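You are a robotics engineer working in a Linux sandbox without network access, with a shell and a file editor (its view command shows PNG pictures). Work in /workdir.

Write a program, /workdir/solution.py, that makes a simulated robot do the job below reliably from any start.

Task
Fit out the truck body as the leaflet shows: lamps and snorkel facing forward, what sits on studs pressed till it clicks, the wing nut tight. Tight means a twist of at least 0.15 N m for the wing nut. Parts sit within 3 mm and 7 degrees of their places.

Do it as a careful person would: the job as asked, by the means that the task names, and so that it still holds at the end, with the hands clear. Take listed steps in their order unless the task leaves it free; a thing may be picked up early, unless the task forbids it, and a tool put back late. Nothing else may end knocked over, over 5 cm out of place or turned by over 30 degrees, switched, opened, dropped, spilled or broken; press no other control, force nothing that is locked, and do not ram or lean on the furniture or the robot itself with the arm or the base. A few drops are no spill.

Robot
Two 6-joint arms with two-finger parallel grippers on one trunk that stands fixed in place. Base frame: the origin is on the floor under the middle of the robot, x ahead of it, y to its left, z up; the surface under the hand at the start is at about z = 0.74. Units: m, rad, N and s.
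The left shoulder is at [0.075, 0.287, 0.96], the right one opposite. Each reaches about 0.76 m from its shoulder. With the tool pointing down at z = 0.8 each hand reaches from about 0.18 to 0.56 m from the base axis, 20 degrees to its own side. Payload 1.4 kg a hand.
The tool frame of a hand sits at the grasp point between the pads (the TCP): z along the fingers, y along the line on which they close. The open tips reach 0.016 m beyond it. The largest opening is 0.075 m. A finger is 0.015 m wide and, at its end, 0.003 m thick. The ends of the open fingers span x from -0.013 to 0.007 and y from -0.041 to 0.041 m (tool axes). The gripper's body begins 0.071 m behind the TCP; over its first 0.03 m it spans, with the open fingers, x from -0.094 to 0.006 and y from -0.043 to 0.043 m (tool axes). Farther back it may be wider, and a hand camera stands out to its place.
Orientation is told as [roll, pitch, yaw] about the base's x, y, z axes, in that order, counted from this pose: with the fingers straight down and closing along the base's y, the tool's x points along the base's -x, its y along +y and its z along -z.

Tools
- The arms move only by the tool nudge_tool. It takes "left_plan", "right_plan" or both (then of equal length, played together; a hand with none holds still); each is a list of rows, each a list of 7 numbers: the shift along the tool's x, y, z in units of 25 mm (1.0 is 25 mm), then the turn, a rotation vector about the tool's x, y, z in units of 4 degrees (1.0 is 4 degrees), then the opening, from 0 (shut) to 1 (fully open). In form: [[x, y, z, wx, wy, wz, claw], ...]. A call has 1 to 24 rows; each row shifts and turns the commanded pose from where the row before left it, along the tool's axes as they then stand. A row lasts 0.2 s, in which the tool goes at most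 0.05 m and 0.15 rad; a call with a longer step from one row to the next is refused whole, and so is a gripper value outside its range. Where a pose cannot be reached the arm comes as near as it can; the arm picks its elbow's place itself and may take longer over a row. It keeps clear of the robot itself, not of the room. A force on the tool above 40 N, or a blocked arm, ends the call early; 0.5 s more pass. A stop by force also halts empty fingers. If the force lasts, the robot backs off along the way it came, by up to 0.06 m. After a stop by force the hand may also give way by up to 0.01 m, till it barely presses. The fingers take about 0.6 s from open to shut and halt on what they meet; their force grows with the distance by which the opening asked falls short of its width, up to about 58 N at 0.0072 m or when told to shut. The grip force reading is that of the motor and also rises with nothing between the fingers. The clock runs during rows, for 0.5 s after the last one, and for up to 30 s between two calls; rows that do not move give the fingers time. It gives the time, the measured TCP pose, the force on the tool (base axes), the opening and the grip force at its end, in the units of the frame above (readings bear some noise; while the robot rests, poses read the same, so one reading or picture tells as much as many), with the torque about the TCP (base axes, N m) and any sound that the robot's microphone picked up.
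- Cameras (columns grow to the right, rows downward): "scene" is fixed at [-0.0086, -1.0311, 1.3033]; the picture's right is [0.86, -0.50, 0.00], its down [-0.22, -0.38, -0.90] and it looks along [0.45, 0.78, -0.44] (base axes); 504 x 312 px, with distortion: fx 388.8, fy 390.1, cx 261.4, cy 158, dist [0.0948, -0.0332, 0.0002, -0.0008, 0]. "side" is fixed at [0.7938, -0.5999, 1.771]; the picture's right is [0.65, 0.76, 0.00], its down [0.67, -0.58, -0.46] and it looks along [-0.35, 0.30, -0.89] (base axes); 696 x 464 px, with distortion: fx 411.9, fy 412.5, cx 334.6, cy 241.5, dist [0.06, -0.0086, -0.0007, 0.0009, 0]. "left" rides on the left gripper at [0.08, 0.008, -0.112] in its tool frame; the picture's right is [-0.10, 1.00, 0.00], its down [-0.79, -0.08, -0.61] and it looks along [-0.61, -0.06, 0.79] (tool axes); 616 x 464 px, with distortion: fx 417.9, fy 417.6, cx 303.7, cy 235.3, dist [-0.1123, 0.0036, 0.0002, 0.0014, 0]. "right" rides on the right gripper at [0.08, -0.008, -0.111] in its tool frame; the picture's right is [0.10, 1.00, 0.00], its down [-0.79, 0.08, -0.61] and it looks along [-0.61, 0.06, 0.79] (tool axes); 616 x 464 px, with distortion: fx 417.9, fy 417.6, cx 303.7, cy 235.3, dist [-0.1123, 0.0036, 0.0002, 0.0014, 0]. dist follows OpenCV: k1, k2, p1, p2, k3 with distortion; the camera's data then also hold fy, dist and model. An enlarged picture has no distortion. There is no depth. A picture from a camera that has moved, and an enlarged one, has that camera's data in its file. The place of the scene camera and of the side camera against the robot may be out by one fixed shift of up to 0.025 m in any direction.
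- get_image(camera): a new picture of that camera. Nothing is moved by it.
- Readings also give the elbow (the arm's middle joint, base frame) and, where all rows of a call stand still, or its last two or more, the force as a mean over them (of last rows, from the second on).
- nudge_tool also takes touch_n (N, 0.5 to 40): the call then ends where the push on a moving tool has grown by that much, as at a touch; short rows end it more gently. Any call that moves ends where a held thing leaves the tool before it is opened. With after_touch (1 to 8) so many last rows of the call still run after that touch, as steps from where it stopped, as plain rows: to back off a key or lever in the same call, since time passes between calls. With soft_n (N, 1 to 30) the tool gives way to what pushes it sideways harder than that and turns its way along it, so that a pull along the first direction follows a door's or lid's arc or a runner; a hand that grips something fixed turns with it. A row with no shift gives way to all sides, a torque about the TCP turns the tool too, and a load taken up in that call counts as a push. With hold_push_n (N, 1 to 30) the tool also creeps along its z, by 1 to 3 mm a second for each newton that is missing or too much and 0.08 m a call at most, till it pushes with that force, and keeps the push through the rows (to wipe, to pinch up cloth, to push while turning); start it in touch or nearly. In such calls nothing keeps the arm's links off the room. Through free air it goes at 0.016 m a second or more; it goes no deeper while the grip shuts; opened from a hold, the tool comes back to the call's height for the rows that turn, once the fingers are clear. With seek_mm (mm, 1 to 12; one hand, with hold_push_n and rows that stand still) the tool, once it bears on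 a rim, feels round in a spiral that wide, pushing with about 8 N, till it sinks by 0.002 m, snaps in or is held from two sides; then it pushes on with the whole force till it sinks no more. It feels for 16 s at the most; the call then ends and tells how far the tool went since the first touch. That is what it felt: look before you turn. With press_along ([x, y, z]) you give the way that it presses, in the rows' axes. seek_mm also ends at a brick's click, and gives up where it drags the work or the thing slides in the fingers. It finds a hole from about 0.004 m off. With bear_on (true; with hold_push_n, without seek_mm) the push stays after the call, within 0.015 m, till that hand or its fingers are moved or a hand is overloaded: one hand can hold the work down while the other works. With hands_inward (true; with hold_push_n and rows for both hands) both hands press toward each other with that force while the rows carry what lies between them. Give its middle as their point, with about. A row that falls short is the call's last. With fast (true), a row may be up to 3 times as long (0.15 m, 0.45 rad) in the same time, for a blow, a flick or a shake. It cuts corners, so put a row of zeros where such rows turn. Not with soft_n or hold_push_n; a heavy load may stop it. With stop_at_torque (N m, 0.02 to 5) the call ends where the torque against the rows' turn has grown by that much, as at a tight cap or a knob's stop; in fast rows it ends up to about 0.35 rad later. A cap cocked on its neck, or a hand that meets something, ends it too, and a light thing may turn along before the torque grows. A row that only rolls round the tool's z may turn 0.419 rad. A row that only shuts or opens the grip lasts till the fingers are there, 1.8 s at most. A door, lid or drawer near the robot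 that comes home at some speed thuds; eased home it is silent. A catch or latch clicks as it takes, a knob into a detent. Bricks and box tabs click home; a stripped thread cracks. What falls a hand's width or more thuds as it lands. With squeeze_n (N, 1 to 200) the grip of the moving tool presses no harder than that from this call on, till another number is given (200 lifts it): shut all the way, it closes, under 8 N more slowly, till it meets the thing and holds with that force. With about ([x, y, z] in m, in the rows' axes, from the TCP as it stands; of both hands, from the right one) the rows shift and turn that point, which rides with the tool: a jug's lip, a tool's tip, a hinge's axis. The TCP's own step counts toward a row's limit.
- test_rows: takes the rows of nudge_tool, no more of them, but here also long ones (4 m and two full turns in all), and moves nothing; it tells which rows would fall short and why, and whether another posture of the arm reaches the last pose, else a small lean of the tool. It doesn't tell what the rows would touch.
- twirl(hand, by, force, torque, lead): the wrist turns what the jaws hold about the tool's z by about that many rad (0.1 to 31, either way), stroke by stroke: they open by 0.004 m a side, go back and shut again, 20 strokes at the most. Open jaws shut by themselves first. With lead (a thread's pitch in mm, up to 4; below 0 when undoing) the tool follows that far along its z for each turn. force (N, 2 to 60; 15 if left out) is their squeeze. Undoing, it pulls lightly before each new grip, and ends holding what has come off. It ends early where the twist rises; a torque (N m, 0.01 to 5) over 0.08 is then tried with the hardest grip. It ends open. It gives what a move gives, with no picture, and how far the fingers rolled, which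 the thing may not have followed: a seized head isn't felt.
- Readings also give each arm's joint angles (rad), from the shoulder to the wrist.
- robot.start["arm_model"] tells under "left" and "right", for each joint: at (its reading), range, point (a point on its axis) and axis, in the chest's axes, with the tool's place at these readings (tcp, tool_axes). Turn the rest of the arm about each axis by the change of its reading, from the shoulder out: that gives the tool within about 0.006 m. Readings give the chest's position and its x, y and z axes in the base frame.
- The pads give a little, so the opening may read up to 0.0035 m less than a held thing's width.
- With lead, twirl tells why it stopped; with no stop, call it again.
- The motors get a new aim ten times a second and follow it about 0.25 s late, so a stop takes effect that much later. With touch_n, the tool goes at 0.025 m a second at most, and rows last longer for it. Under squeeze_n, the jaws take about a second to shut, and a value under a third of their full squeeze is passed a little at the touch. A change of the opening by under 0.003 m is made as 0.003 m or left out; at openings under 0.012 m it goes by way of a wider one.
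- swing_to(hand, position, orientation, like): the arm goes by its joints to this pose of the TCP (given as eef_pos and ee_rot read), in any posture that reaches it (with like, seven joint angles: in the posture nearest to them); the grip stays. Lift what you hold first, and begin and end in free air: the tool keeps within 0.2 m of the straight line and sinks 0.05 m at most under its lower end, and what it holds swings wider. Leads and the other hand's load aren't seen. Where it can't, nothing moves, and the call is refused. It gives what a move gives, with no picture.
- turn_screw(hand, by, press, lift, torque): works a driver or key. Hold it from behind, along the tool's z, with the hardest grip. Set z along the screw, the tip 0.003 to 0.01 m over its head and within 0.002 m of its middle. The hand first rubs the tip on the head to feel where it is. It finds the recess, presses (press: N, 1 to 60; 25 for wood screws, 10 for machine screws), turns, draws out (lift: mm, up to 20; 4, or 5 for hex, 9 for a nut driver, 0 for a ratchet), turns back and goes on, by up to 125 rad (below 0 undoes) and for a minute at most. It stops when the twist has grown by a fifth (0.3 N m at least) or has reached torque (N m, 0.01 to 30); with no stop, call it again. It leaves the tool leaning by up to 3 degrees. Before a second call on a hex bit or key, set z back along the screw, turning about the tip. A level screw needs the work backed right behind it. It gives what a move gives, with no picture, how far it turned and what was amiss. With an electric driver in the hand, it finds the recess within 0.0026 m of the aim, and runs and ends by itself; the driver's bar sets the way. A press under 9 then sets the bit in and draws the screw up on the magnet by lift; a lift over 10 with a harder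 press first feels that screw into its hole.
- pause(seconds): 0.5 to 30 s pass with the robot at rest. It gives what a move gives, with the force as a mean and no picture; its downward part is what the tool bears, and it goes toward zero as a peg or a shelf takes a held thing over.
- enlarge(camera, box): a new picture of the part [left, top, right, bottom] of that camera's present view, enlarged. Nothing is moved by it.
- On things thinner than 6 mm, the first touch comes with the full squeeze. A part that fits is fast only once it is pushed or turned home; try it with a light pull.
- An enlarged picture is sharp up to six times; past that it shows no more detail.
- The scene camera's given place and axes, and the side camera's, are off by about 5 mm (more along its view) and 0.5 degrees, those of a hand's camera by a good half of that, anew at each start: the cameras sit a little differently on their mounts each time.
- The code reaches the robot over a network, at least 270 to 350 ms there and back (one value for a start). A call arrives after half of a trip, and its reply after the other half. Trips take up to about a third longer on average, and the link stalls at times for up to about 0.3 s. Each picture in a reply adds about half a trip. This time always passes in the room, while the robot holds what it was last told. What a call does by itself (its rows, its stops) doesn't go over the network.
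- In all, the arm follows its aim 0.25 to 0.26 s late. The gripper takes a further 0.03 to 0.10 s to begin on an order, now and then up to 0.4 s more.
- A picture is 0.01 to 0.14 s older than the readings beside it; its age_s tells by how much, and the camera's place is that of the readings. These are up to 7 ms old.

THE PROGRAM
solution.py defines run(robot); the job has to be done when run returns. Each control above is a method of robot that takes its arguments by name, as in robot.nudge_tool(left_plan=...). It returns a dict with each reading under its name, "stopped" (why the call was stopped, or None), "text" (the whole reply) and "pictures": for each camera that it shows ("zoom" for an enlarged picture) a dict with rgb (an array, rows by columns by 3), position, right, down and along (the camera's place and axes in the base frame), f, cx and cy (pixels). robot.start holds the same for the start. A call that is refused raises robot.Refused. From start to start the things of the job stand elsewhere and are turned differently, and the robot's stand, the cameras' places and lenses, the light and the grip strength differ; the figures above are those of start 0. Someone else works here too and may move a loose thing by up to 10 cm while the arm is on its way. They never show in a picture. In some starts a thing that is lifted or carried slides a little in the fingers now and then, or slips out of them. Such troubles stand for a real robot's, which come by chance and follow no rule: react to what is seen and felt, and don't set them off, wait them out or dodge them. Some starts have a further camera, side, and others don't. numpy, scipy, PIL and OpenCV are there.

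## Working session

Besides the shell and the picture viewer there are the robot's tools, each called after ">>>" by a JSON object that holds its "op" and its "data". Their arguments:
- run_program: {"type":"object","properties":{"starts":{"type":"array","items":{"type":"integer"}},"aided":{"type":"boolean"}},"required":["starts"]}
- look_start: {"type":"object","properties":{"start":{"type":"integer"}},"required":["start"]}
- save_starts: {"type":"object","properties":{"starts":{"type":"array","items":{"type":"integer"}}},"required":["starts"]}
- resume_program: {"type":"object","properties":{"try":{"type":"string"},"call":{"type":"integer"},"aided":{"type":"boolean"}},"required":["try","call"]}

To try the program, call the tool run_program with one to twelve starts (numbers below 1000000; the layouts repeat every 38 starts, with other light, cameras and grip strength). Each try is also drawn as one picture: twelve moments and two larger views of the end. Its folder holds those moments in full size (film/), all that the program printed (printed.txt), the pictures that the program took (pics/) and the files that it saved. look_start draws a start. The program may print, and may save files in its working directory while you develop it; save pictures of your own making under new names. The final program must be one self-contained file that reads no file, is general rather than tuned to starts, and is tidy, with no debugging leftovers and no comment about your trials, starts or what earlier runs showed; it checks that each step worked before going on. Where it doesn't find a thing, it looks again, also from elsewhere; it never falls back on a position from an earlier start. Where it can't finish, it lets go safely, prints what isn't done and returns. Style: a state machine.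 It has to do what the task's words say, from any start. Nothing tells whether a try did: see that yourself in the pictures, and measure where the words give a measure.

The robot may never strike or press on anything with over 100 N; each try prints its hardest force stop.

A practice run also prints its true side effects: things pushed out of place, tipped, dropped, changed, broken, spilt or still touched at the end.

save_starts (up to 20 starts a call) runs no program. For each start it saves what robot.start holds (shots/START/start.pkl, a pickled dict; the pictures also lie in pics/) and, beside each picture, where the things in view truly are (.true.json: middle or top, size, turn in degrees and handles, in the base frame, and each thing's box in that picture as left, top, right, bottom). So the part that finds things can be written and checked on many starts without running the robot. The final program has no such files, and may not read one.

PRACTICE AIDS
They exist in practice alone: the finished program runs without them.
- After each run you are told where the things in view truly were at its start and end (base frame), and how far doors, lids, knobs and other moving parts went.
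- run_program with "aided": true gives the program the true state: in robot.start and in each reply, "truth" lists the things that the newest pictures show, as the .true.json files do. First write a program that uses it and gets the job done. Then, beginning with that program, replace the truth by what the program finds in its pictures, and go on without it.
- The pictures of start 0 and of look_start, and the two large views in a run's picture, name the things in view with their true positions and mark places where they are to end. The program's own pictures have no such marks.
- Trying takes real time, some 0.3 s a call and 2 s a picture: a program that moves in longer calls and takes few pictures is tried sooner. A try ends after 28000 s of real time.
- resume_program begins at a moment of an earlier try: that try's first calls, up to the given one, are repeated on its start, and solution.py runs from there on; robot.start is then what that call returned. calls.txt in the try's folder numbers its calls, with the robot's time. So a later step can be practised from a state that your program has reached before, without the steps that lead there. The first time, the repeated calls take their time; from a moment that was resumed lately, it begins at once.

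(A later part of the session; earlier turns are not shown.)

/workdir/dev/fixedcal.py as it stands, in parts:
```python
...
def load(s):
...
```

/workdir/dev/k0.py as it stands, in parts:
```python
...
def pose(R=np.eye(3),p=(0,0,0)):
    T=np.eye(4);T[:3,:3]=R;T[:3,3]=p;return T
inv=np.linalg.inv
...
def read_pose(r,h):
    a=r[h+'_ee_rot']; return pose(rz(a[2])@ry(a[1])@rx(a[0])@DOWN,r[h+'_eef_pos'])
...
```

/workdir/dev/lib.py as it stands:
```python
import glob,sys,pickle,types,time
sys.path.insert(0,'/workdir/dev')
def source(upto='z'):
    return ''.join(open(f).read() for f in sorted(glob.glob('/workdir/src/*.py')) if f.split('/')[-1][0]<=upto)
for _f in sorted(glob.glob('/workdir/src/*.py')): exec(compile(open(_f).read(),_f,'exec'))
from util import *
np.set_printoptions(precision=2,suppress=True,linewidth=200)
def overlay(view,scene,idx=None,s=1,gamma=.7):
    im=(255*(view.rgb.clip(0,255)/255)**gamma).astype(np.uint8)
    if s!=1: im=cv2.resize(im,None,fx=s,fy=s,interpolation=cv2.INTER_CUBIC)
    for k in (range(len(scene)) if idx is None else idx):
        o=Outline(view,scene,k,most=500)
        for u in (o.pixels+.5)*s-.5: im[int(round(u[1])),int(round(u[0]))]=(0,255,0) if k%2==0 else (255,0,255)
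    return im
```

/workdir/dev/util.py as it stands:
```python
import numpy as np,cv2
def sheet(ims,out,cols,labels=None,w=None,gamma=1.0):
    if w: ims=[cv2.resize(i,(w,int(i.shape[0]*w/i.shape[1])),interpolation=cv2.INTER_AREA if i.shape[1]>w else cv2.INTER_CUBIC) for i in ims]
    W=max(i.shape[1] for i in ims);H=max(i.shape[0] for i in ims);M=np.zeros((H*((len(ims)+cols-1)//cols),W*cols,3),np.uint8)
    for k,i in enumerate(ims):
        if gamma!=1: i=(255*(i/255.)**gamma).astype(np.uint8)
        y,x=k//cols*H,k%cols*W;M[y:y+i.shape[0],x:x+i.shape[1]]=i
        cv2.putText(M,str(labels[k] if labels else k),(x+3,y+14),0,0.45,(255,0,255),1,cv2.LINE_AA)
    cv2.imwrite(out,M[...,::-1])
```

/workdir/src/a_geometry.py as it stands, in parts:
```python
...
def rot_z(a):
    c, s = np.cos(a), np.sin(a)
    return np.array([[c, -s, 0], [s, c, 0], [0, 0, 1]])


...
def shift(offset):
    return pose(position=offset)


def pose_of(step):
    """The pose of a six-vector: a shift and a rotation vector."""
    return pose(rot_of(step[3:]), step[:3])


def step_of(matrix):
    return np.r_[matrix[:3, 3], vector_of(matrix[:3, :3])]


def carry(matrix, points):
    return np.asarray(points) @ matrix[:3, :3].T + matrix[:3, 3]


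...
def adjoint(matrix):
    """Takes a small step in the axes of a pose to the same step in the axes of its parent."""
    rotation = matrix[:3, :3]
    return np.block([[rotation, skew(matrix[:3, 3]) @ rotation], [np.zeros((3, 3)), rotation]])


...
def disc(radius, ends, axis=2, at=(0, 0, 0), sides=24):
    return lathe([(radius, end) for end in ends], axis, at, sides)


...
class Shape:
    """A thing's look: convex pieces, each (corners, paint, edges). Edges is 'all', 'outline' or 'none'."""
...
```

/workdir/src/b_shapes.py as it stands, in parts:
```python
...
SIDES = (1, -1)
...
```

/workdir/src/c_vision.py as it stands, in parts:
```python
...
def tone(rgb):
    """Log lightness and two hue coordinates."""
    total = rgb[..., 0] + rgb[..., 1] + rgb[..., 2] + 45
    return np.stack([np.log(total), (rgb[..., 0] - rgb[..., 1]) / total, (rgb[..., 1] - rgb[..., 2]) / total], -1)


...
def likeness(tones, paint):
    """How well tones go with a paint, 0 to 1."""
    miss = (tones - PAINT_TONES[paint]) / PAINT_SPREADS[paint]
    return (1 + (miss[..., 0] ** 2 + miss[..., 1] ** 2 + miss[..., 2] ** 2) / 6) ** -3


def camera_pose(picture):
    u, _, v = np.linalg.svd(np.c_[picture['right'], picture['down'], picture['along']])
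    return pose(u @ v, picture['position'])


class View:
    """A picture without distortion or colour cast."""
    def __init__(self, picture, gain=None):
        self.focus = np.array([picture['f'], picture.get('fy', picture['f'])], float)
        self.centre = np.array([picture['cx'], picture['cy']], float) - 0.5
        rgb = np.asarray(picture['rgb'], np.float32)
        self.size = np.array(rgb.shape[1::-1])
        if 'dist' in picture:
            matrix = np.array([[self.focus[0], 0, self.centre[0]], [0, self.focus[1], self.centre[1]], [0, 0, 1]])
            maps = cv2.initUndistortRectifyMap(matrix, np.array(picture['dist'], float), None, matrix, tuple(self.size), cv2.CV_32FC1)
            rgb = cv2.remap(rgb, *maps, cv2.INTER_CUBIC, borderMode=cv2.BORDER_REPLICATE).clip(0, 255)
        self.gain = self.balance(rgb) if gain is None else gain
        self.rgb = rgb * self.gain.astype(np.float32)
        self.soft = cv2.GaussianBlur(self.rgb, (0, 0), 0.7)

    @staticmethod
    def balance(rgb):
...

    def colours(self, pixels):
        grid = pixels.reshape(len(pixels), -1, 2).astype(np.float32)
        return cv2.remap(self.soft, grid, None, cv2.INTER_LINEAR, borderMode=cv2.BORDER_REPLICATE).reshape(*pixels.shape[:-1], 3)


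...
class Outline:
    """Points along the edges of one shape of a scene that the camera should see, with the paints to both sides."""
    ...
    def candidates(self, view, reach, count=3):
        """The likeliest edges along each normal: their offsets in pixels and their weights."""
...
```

View /workdir/tmp/a.png

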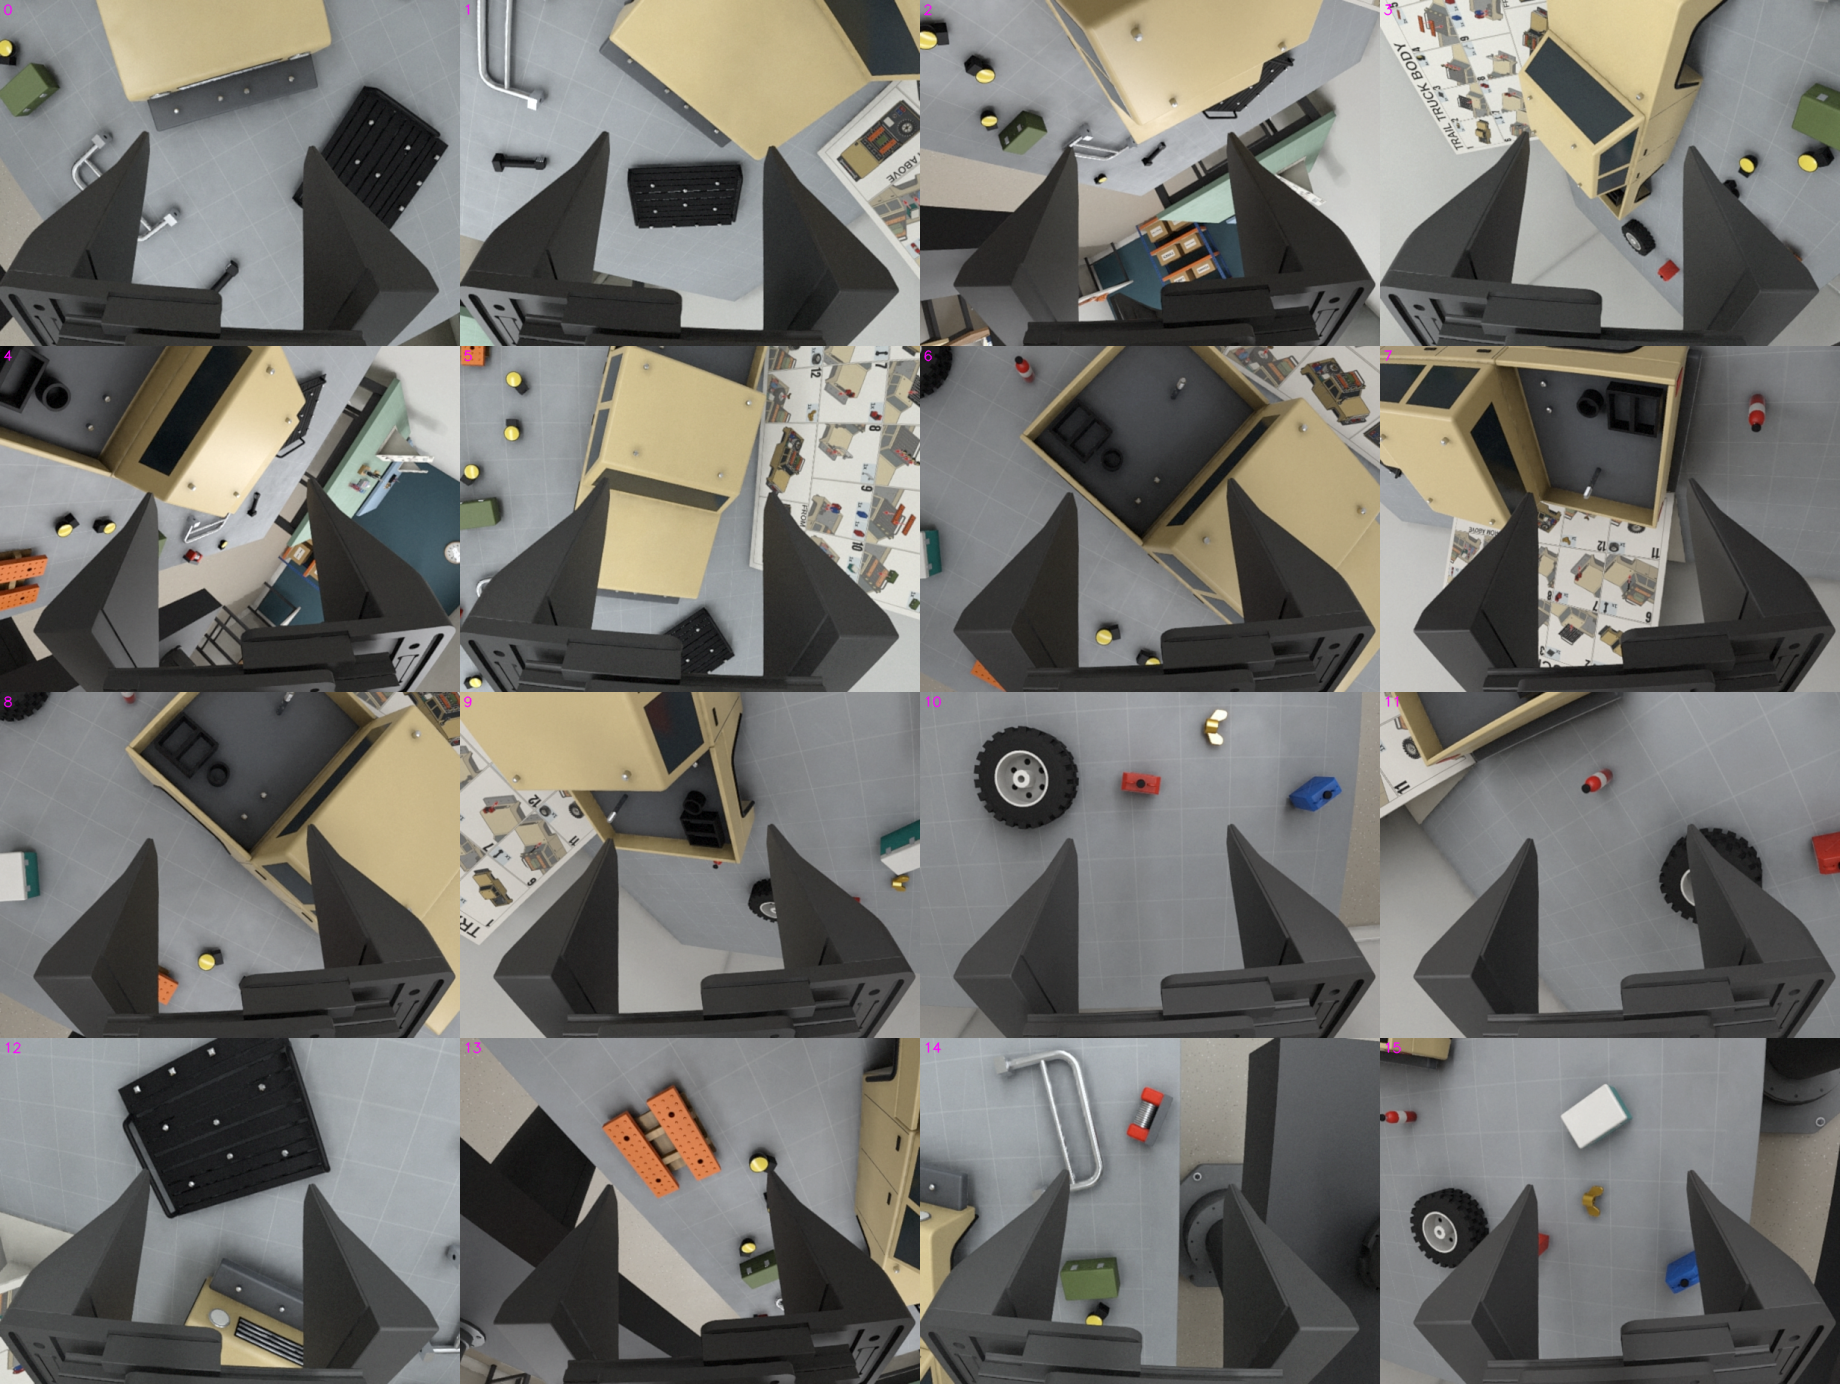

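```bash
cd /workdir && cat dev/survey3.py && cat > /tmp/v.py <<'E'
import sys;sys.path.insert(0,'/workdir/dev')
from lib import *
D=pickle.load(open('grip.pkl','rb'))
L=D['log'] if isinstance(D,dict) else D
for l in L: print({k:(v.shape if hasattr(v,'shape') else type(v)) for k,v in l.items()})
sheet([(l.get('zoom') or l.get('pic'))['rgb'] for l in L][:12],'tmp/a.png',4,w=500,gamma=.55)
E
python /tmp/v.py
```

```text
import pickle
def run(robot):
    log=[];out=open('log.txt','w')
    def sw(h,p,o): return robot.swing_to(hand=h,position=p,orientation=o)
    sw('left',[0.25,0.4,1.0],[0,0,0.3])
    for p,o in (([0.42,-0.47,0.9],[0,-0.1,0]),([0.42,-0.47,0.9],[0,-0.1,1.0]),([0.42,-0.47,0.9],[0,-0.1,-1.3]),([0.55,-0.47,0.95],[0,-1.3,-0.5])):
        sw('right',p,o);r=robot.pause(seconds=2)
        T=read_pose(r,'right');X=(T@[-0.0,0,-0.07,1])[:3]
        for c in('scene','side'):
            q=robot.start['pictures'][c];H,W=q['rgb'].shape[:2];u=proj(q,X)[0];w=0.19/np.linalg.norm(X-q['position'])*q['f']
            log.append(dict(cam=c,T=T,w=r['right_width'],zoom=robot.enlarge(camera=c,box=[max(0,u[0]-w),max(0,u[1]-w*H/W),min(W,u[0]+w),min(H,u[1]+w*H/W)])['pictures']['zoom']))
    sw('right',[0.25,-0.62,0.84],[0,0.3,-1.0])
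    for g in(1,.6,.3,0.1,0):
        r=robot.nudge_tool(right_plan=[[0,0,0,0,0,0,g]]*5);log.append(dict(cam='right',T=read_pose(r,'right'),w=r['right_width'],pic=robot.get_image(camera='right')['pictures']['right']))
        print(g,r['right_width'],r['right_finger_force'],r['right_eef_pos'],r['right_ee_rot'],file=out)
    def show(t,r): print(t,r['time_s'],r['stopped'],r['right_eef_pos'],r['right_ee_rot'],r['right_ft_force'],r['right_joint angles'],file=out)
    show('swing to .42 -.45 .85',sw('right',[0.42,-0.45,0.85],[0,0,0]))
    for k in range(3): show('zero',robot.nudge_tool(right_plan=[[0,0,0,0,0,0,1]]*2))
    for k in range(2): show('pause',robot.pause(seconds=2))
    for ax in range(3):
      for d in(1,1,1,1,-1,-1,-1,-1,5,-5):
        row=[0.]*6+[1];row[ax]=d/25;show(f'ax{ax} {d}mm',robot.nudge_tool(right_plan=[row,[0]*6+[1]]))
    for k in range(2): show('pause',robot.pause(seconds=2))
    pickle.dump(log,open('grip.pkl','wb'))
{'cam': <class 'str'>, 'T': (4, 4), 'w': <class 'float'>, 'zoom': <class 'dict'>}
{'cam': <class 'str'>, 'T': (4, 4), 'w': <class 'float'>, 'zoom': <class 'dict'>}
{'cam': <class 'str'>, 'T': (4, 4), 'w': <class 'float'>, 'zoom': <class 'dict'>}
{'cam': <class 'str'>, 'T': (4, 4), 'w': <class 'float'>, 'zoom': <class 'dict'>}
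{'cam': <class 'str'>, 'T': (4, 4), 'w': <class 'float'>, 'zoom': <class 'dict'>}
{'cam': <class 'str'>, 'T': (4, 4), 'w': <class 'float'>, 'zoom': <class 'dict'>}
{'cam': <class 'str'>, 'T': (4, 4), 'w': <class 'float'>, 'zoom': <class 'dict'>}
{'cam': <class 'str'>, 'T': (4, 4), 'w': <class 'float'>, 'zoom': <class 'dict'>}
{'cam': <class 'str'>, 'T': (4, 4), 'w': <class 'float'>, 'pic': <class 'dict'>}
{'cam': <class 'str'>, 'T': (4, 4), 'w': <class 'float'>, 'pic': <class 'dict'>}
{'cam': <class 'str'>, 'T': (4, 4), 'w': <class 'float'>, 'pic': <class 'dict'>}
{'cam': <class 'str'>, 'T': (4, 4), 'w': <class 'float'>, 'pic': <class 'dict'>}
{'cam': <class 'str'>, 'T': (4, 4), 'w': <class 'float'>, 'pic': <class 'dict'>}
```

View /workdir/tmp/a.png

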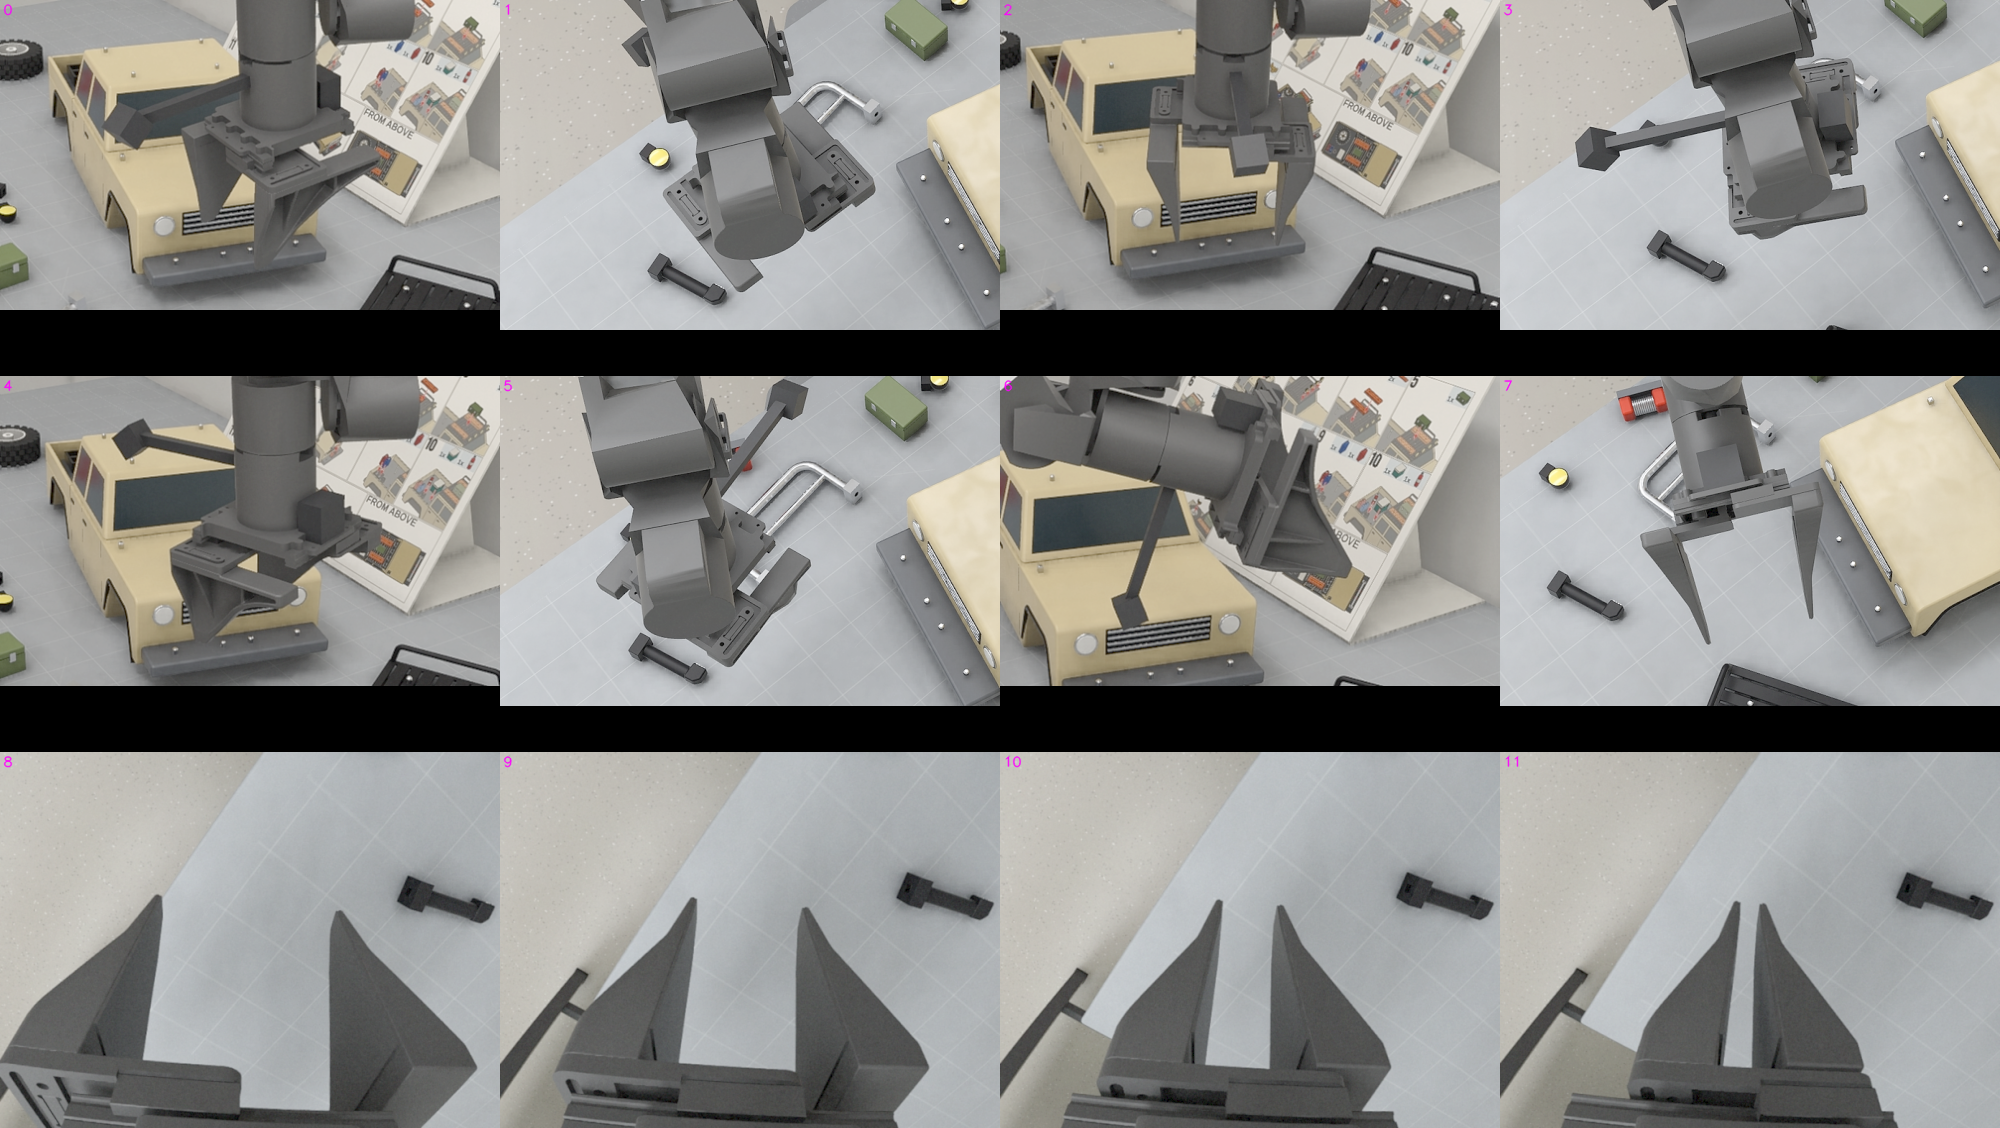

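```bash
cd /workdir && python - <<'E'
s=open('src/c_vision.py').read()
s=s.replace("""        self.soft = cv2.GaussianBlur(self.rgb, (0, 0), 0.7)
""","""        self.soft = cv2.GaussianBlur(self.rgb, (0, 0), 0.7)
        self.tones, self.likes = tone(self.soft), {}
""")
s=s.replace("""    def colours(self, pixels):""","""    def like(self, paint):
        if paint not in self.likes:
            self.likes[paint] = likeness(self.tones, paint)
        return self.likes[paint]

    def colours(self, pixels):""")
s+='''
    def contrasts(self, view, places, width, most=120):
        """For many poses at once: how far the paints lie on their proper sides of the outline, -1 to 1."""
        picked = np.flatnonzero(self.inner != self.outer)
        picked = picked[::max(1, len(picked) // most)]
        points = np.einsum('nij,mj->mni', places[:, :3, :3], self.points[picked]) + places[:, :3, 3]
        pixels = view.pixels(points).astype(np.float32)
        total = np.zeros(len(places))
        for inner, outer in set(zip(self.inner[picked], self.outer[picked])):
            rows = np.flatnonzero((self.inner[picked] == inner) & (self.outer[picked] == outer))
            for side in SIDES:
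                spots = pixels[rows] - (side * width * self.normals[picked[rows], None]).astype(np.float32)
                own, other = (cv2.remap(view.like(paint), spots, None, cv2.INTER_NEAREST, borderMode=cv2.BORDER_REPLICATE)
                              for paint in (inner, outer))
                total += side * self.contrast[picked[rows]] @ (own / (own + other + 0.05))
        return total / max(self.contrast[picked].sum(), 1)


def poses_of(steps):
    matrices = np.tile(np.eye(4), (len(steps), 1, 1))
    matrices[:, :3, :3], matrices[:, :3, 3] = Rotation.from_rotvec(steps[:, 3:]).as_matrix(), steps[:, :3]
    return matrices


def root(covariance):
    values, vectors = np.linalg.eigh(covariance)
    return vectors * np.sqrt(values.clip(0))


def search(view, scene, index, spread, widest=8.0):
    """The pose within a given spread (a covariance in the shape's axes) at which its paints show best, and its score."""
    shape, place = scene[index]
    outline = Outline(view, scene, index, 150)
    if len(outline) < 8:
        return place, 0.0
    slopes = outline.slopes(view, place)[1]
    pull, stiffness, basis = slopes.T @ slopes / len(outline), inv(spread), root(spread)
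    ranges = np.sqrt(np.linalg.eigvalsh(basis.T @ pull @ basis).clip(0))
    width = np.clip(min(ranges.max(), 0.15 * shape.radius * view.focus[0] / max(carry(place, shape.middle)[2], 0.1)), 2.0, widest)
    random = np.random.default_rng(0)
    steps = 1.3 * random.normal(size=(int(np.clip(6 * np.maximum(1, 3 * ranges / width).prod(), 100, 8000)), 6)) @ basis.T
    steps[0] = 0
    while True:
        scores = outline.contrasts(view, place @ poses_of(steps), width)
        order = np.argsort(0.003 * (steps @ stiffness * steps).sum(1) - scores)[:12]
        if width < 1.8:
            return place @ pose_of(steps[order[0]]), scores[order[0]]
        jitter = random.normal(size=(12, 20, 6)) @ root(inv(stiffness + 4 * pull / width ** 2)).T
        jitter[:, 0] = 0
        steps, width = (steps[order, None] + jitter).reshape(-1, 6), width * 0.8


class Match:
    """The pose of one shape of a scene that fits the edges in a view, starting from a guess."""

    def __init__(self, view, scene, index, spread, guess=None, reaches=(7, 4, 3)):
        shape, expected = scene[index]
        self.place = expected if guess is None else guess
        self.quality, self.length, self.information, self.pull = 0.0, 0.0, np.zeros((6, 6)), np.zeros(6)
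        stiffness, scene = inv(spread), list(scene)
        scale = view.focus[0] / max(carry(self.place, shape.middle)[2], 0.1)
        noise = np.hypot(0.4, 0.15 * MM * scale)
        for reach in reaches:
            scene[index] = (shape, self.place)
            self.outline = outline = Outline(view, scene, index)
            if len(outline) < 8:
                self.quality = 0.0
                return
            reach = int(reach * max(1, noise / 0.7))
            offsets, weights = outline.candidates(view, reach)
            shared = max(1.0, 4 * MM * scale / outline.spacing)
            for sigma in np.geomspace(max(reach / 2.5, 1.5 * noise), 1.5 * noise, 5):
                moved, slopes = outline.slopes(view, self.place)
                misses = offsets - moved[:, None]
                likes = weights * np.exp(-0.5 * (misses / sigma) ** 2)
                shares = likes / (likes.sum(1, keepdims=True) + 0.08)
                self.trust = shares.sum(1) * outline.contrast / (noise ** 2 * shared)
                self.misses = (shares * misses).sum(1) / (shares.sum(1) + 1e-9)
                self.information = slopes.T * self.trust @ slopes
                self.pull = slopes.T @ (self.trust * self.misses)
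                back = step_of(inv(self.place) @ expected)
                step = np.linalg.solve(self.information + stiffness, self.pull + stiffness @ back)
                self.place = self.place @ pose_of(step)
                self.pull, self.misses = self.pull - self.information @ step, self.misses - slopes @ step
            self.quality = shares.sum(1) @ outline.contrast / outline.contrast.sum()
            self.length = outline.contrast.sum() * outline.spacing / scale
            self.surprise = back @ stiffness @ back
'''
open('src/c_vision.py','w').write(s)
s=open('src/b_shapes.py').read()
s+='''

def finger():
    """The finger on the tool's +y side, when shut."""
    base, knee, tip, front = -62.0, -6.0, 16.0, 6.0
    back_knee, back_tip = -19.0, -3.0
    ribs = [((front, 2.2, tip - 1), (back_tip, 2.2, tip)), ((front, 6.0, knee), (back_knee, 5.0, knee)),
            ((front, 14.0, -30.0), (-45.0, 8.0, -36.0)), ((front, 22.0, base), (-92.0, 10.0, base))]
    pieces = [(np.array([(x, y * outer, z) for x, y, z in lower + upper for outer in (0, 1)]), 'finger', 'outline')
              for lower, upper in zip(ribs, ribs[1:])]
    return pieces + [(box((-94, front), (0, 21), (-71.0, base)), 'finger', 'none')]


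def palm():
    return [(box((-80, -8), (-48, 48), (-92, -78)), 'finger', 'none'), (box((-80, 5), (-45, 45), (-80, -68)), 'finger', 'none'),
            (disc(29, (-200, -90), at=(-44, 0, 0), sides=12), 'finger', 'none')]
'''
open('src/b_shapes.py','w').write(s)
E
cat > dev/data.py <<'E'
from lib import *
import k0
KIND={'truck body':'truck','fuel can':'fuel','water can':'water','model extinguisher':'extinguisher','spare tyre':'tyre','roof rack':'rack','spot lamp':'lamp','recovery board':'board','cargo case':'case','snorkel':'snorkel','winch':'winch','bull bar':'bull_bar'}
def makers(ns=None):
    g=ns or globals()
    return dict(truck=g['truck'],fuel=lambda:g['can']('red'),water=lambda:g['can']('blue'),extinguisher=g['extinguisher'],tyre=g['tyre'],rack=g['rack'],lamp=g['lamp'],board=g['board'],case=g['case'],snorkel=g['snorkel'],winch=g['winch'],bull_bar=g['bull_bar'],cooler=g['cooler'],nut=g['wing_nut'])
SH={k:Shape(f()) for k,f in makers().items()}
FING=Shape(finger());PALM=Shape(palm())
def hand_scene(cam_in_tool,w):
    C=inv(cam_in_tool)
    return [(PALM,C),(FING,C@shift((0,w/2,0))),(FING,C@pose(np.diag([1.,-1,1]),(0,-w/2,0)))]
E
cat > /tmp/v.py <<'E'
import sys;sys.path.insert(0,'/workdir/dev')
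from data import *
D=pickle.load(open('survey0.pkl','rb'));L=D['log'];tr=D['truth'][0]
TT=pose(rot_z(tr['yaw']*DEG),[*tr['centre'][:2],.74]);ims=[]
for l in L[0:30]:
    v=View(l['pic']);C=camera_pose(l['pic']);h=l['hand'];T=k0.read_pose(l['read'],h)
    sc=[(SH['truck'],inv(C)@TT)]+hand_scene(inv(T)@C,l['read'][h+'_width'])
    A=adjoint(inv(TT)@T);P=A@np.diag([.008]*3+[.05]*3)**2@A.T
    t=time.time();g,s=search(v,sc,0,P);t1=time.time()-t;m=Match(v,sc,0,P,g);sc[0]=(sc[0][0],m.place)
    Ct=TT@inv(m.place);Tt=Ct@inv(C)@T
    print(h,f'{s:.2f} {m.quality:.2f} {t1:.2f} {time.time()-t:.2f}',step_of(inv(T)@Tt)*np.r_[[1e3]*3,[1/DEG]*3])
    ims.append(overlay(v,sc))
sheet(ims[::3][:9],'tmp/a.png',3)
E
python /tmp/v.py
```

```text
right 0.39 0.81 0.13 0.22 [-5.32 -2.05  0.29 -1.19  2.89 -0.45]
right 0.38 0.68 0.10 0.16 [ 1.12  0.    4.93 -0.47 -2.    0.42]
right 0.37 0.69 0.08 0.12 [ 0.06  1.71  2.03  1.98 -0.75  0.37]
right 0.55 0.84 0.09 0.13 [-1.35 -3.81  5.5  -2.    1.32  0.36]
right 0.40 0.72 0.11 0.16 [ 1.13  1.72  8.38 -0.16 -2.59  0.9 ]
right 0.37 0.69 0.10 0.15 [-0.56  0.54  5.65  1.52 -0.94  0.47]
left 0.40 0.62 0.10 0.16 [-0.14 -1.77 10.24  0.89  1.93  0.7 ]
left 0.34 0.57 0.10 0.15 [-3.    6.99  4.38 -1.44  0.63  0.74]
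right 0.43 0.71 0.13 0.19 [-7.21 -0.49  5.31  1.63 -0.86  0.51]
right 0.42 0.60 0.12 0.18 [-5.26 -2.38  3.11  0.82 -1.48 -0.71]
right 0.36 0.57 0.13 0.19 [-2.22  6.3   7.97 -0.69 -1.6   0.45]
right 0.45 0.71 0.09 0.15 [ 0.27  0.28  3.75  2.27 -0.87 -0.15]
left 0.31 0.53 0.12 0.18 [ 1.7  -3.8   9.62  1.33  0.69  0.28]
left 0.28 0.50 0.12 0.17 [ 0.57  3.57  6.47 -1.62 -0.69  0.58]
left 0.44 0.68 0.14 0.20 [-0.52 -4.35  5.55  0.33  0.62  1.46]
right 0.50 0.72 0.14 0.20 [ 1.06 -3.02  1.92 -0.49  1.39 -0.57]
right 0.40 0.70 0.06 0.10 [-1.57  2.04  4.71  2.03 -1.15 -0.69]
right 0.42 0.61 0.10 0.13 [-2.42  2.84  3.74  0.26 -1.62  0.44]
left 0.36 0.64 0.09 0.13 [-2.13  3.19  0.17  1.21  1.88  2.71]
left 0.33 0.57 0.10 0.14 [ 5.05 -1.67  1.83  0.18  1.81  1.28]
left 0.35 0.59 0.10 0.14 [ 6.49 -0.99  5.01 -2.27 -1.36  1.86]
left 0.28 0.47 0.11 0.14 [ 4.07 -0.81 -1.34 -2.84  0.63  0.46]
right 0.43 0.72 0.09 0.13 [ 0.76  4.2   4.8   1.71 -1.97 -0.03]
right 0.33 0.60 0.09 0.13 [-3.38  5.01  7.09  1.41 -2.18  1.24]
left 0.36 0.61 0.09 0.12 [-2.48  2.21 -0.36  0.88  2.06  2.4 ]
left 0.31 0.58 0.10 0.13 [ 4.74  0.22 -1.37  1.    1.75  1.29]
left 0.28 0.47 0.09 0.13 [ 4.44  0.01 -1.05 -2.38  1.12  0.27]
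left 0.41 0.63 0.09 0.12 [ 8.99  0.25  3.47 -0.98 -1.93  2.03]
left 0.34 0.56 0.09 0.13 [ 3.23 -0.01  0.72 -2.55 -0.46  1.21]
right 0.47 0.75 0.10 0.15 [-1.29  4.33  6.28  2.8  -1.21 -0.03]
```

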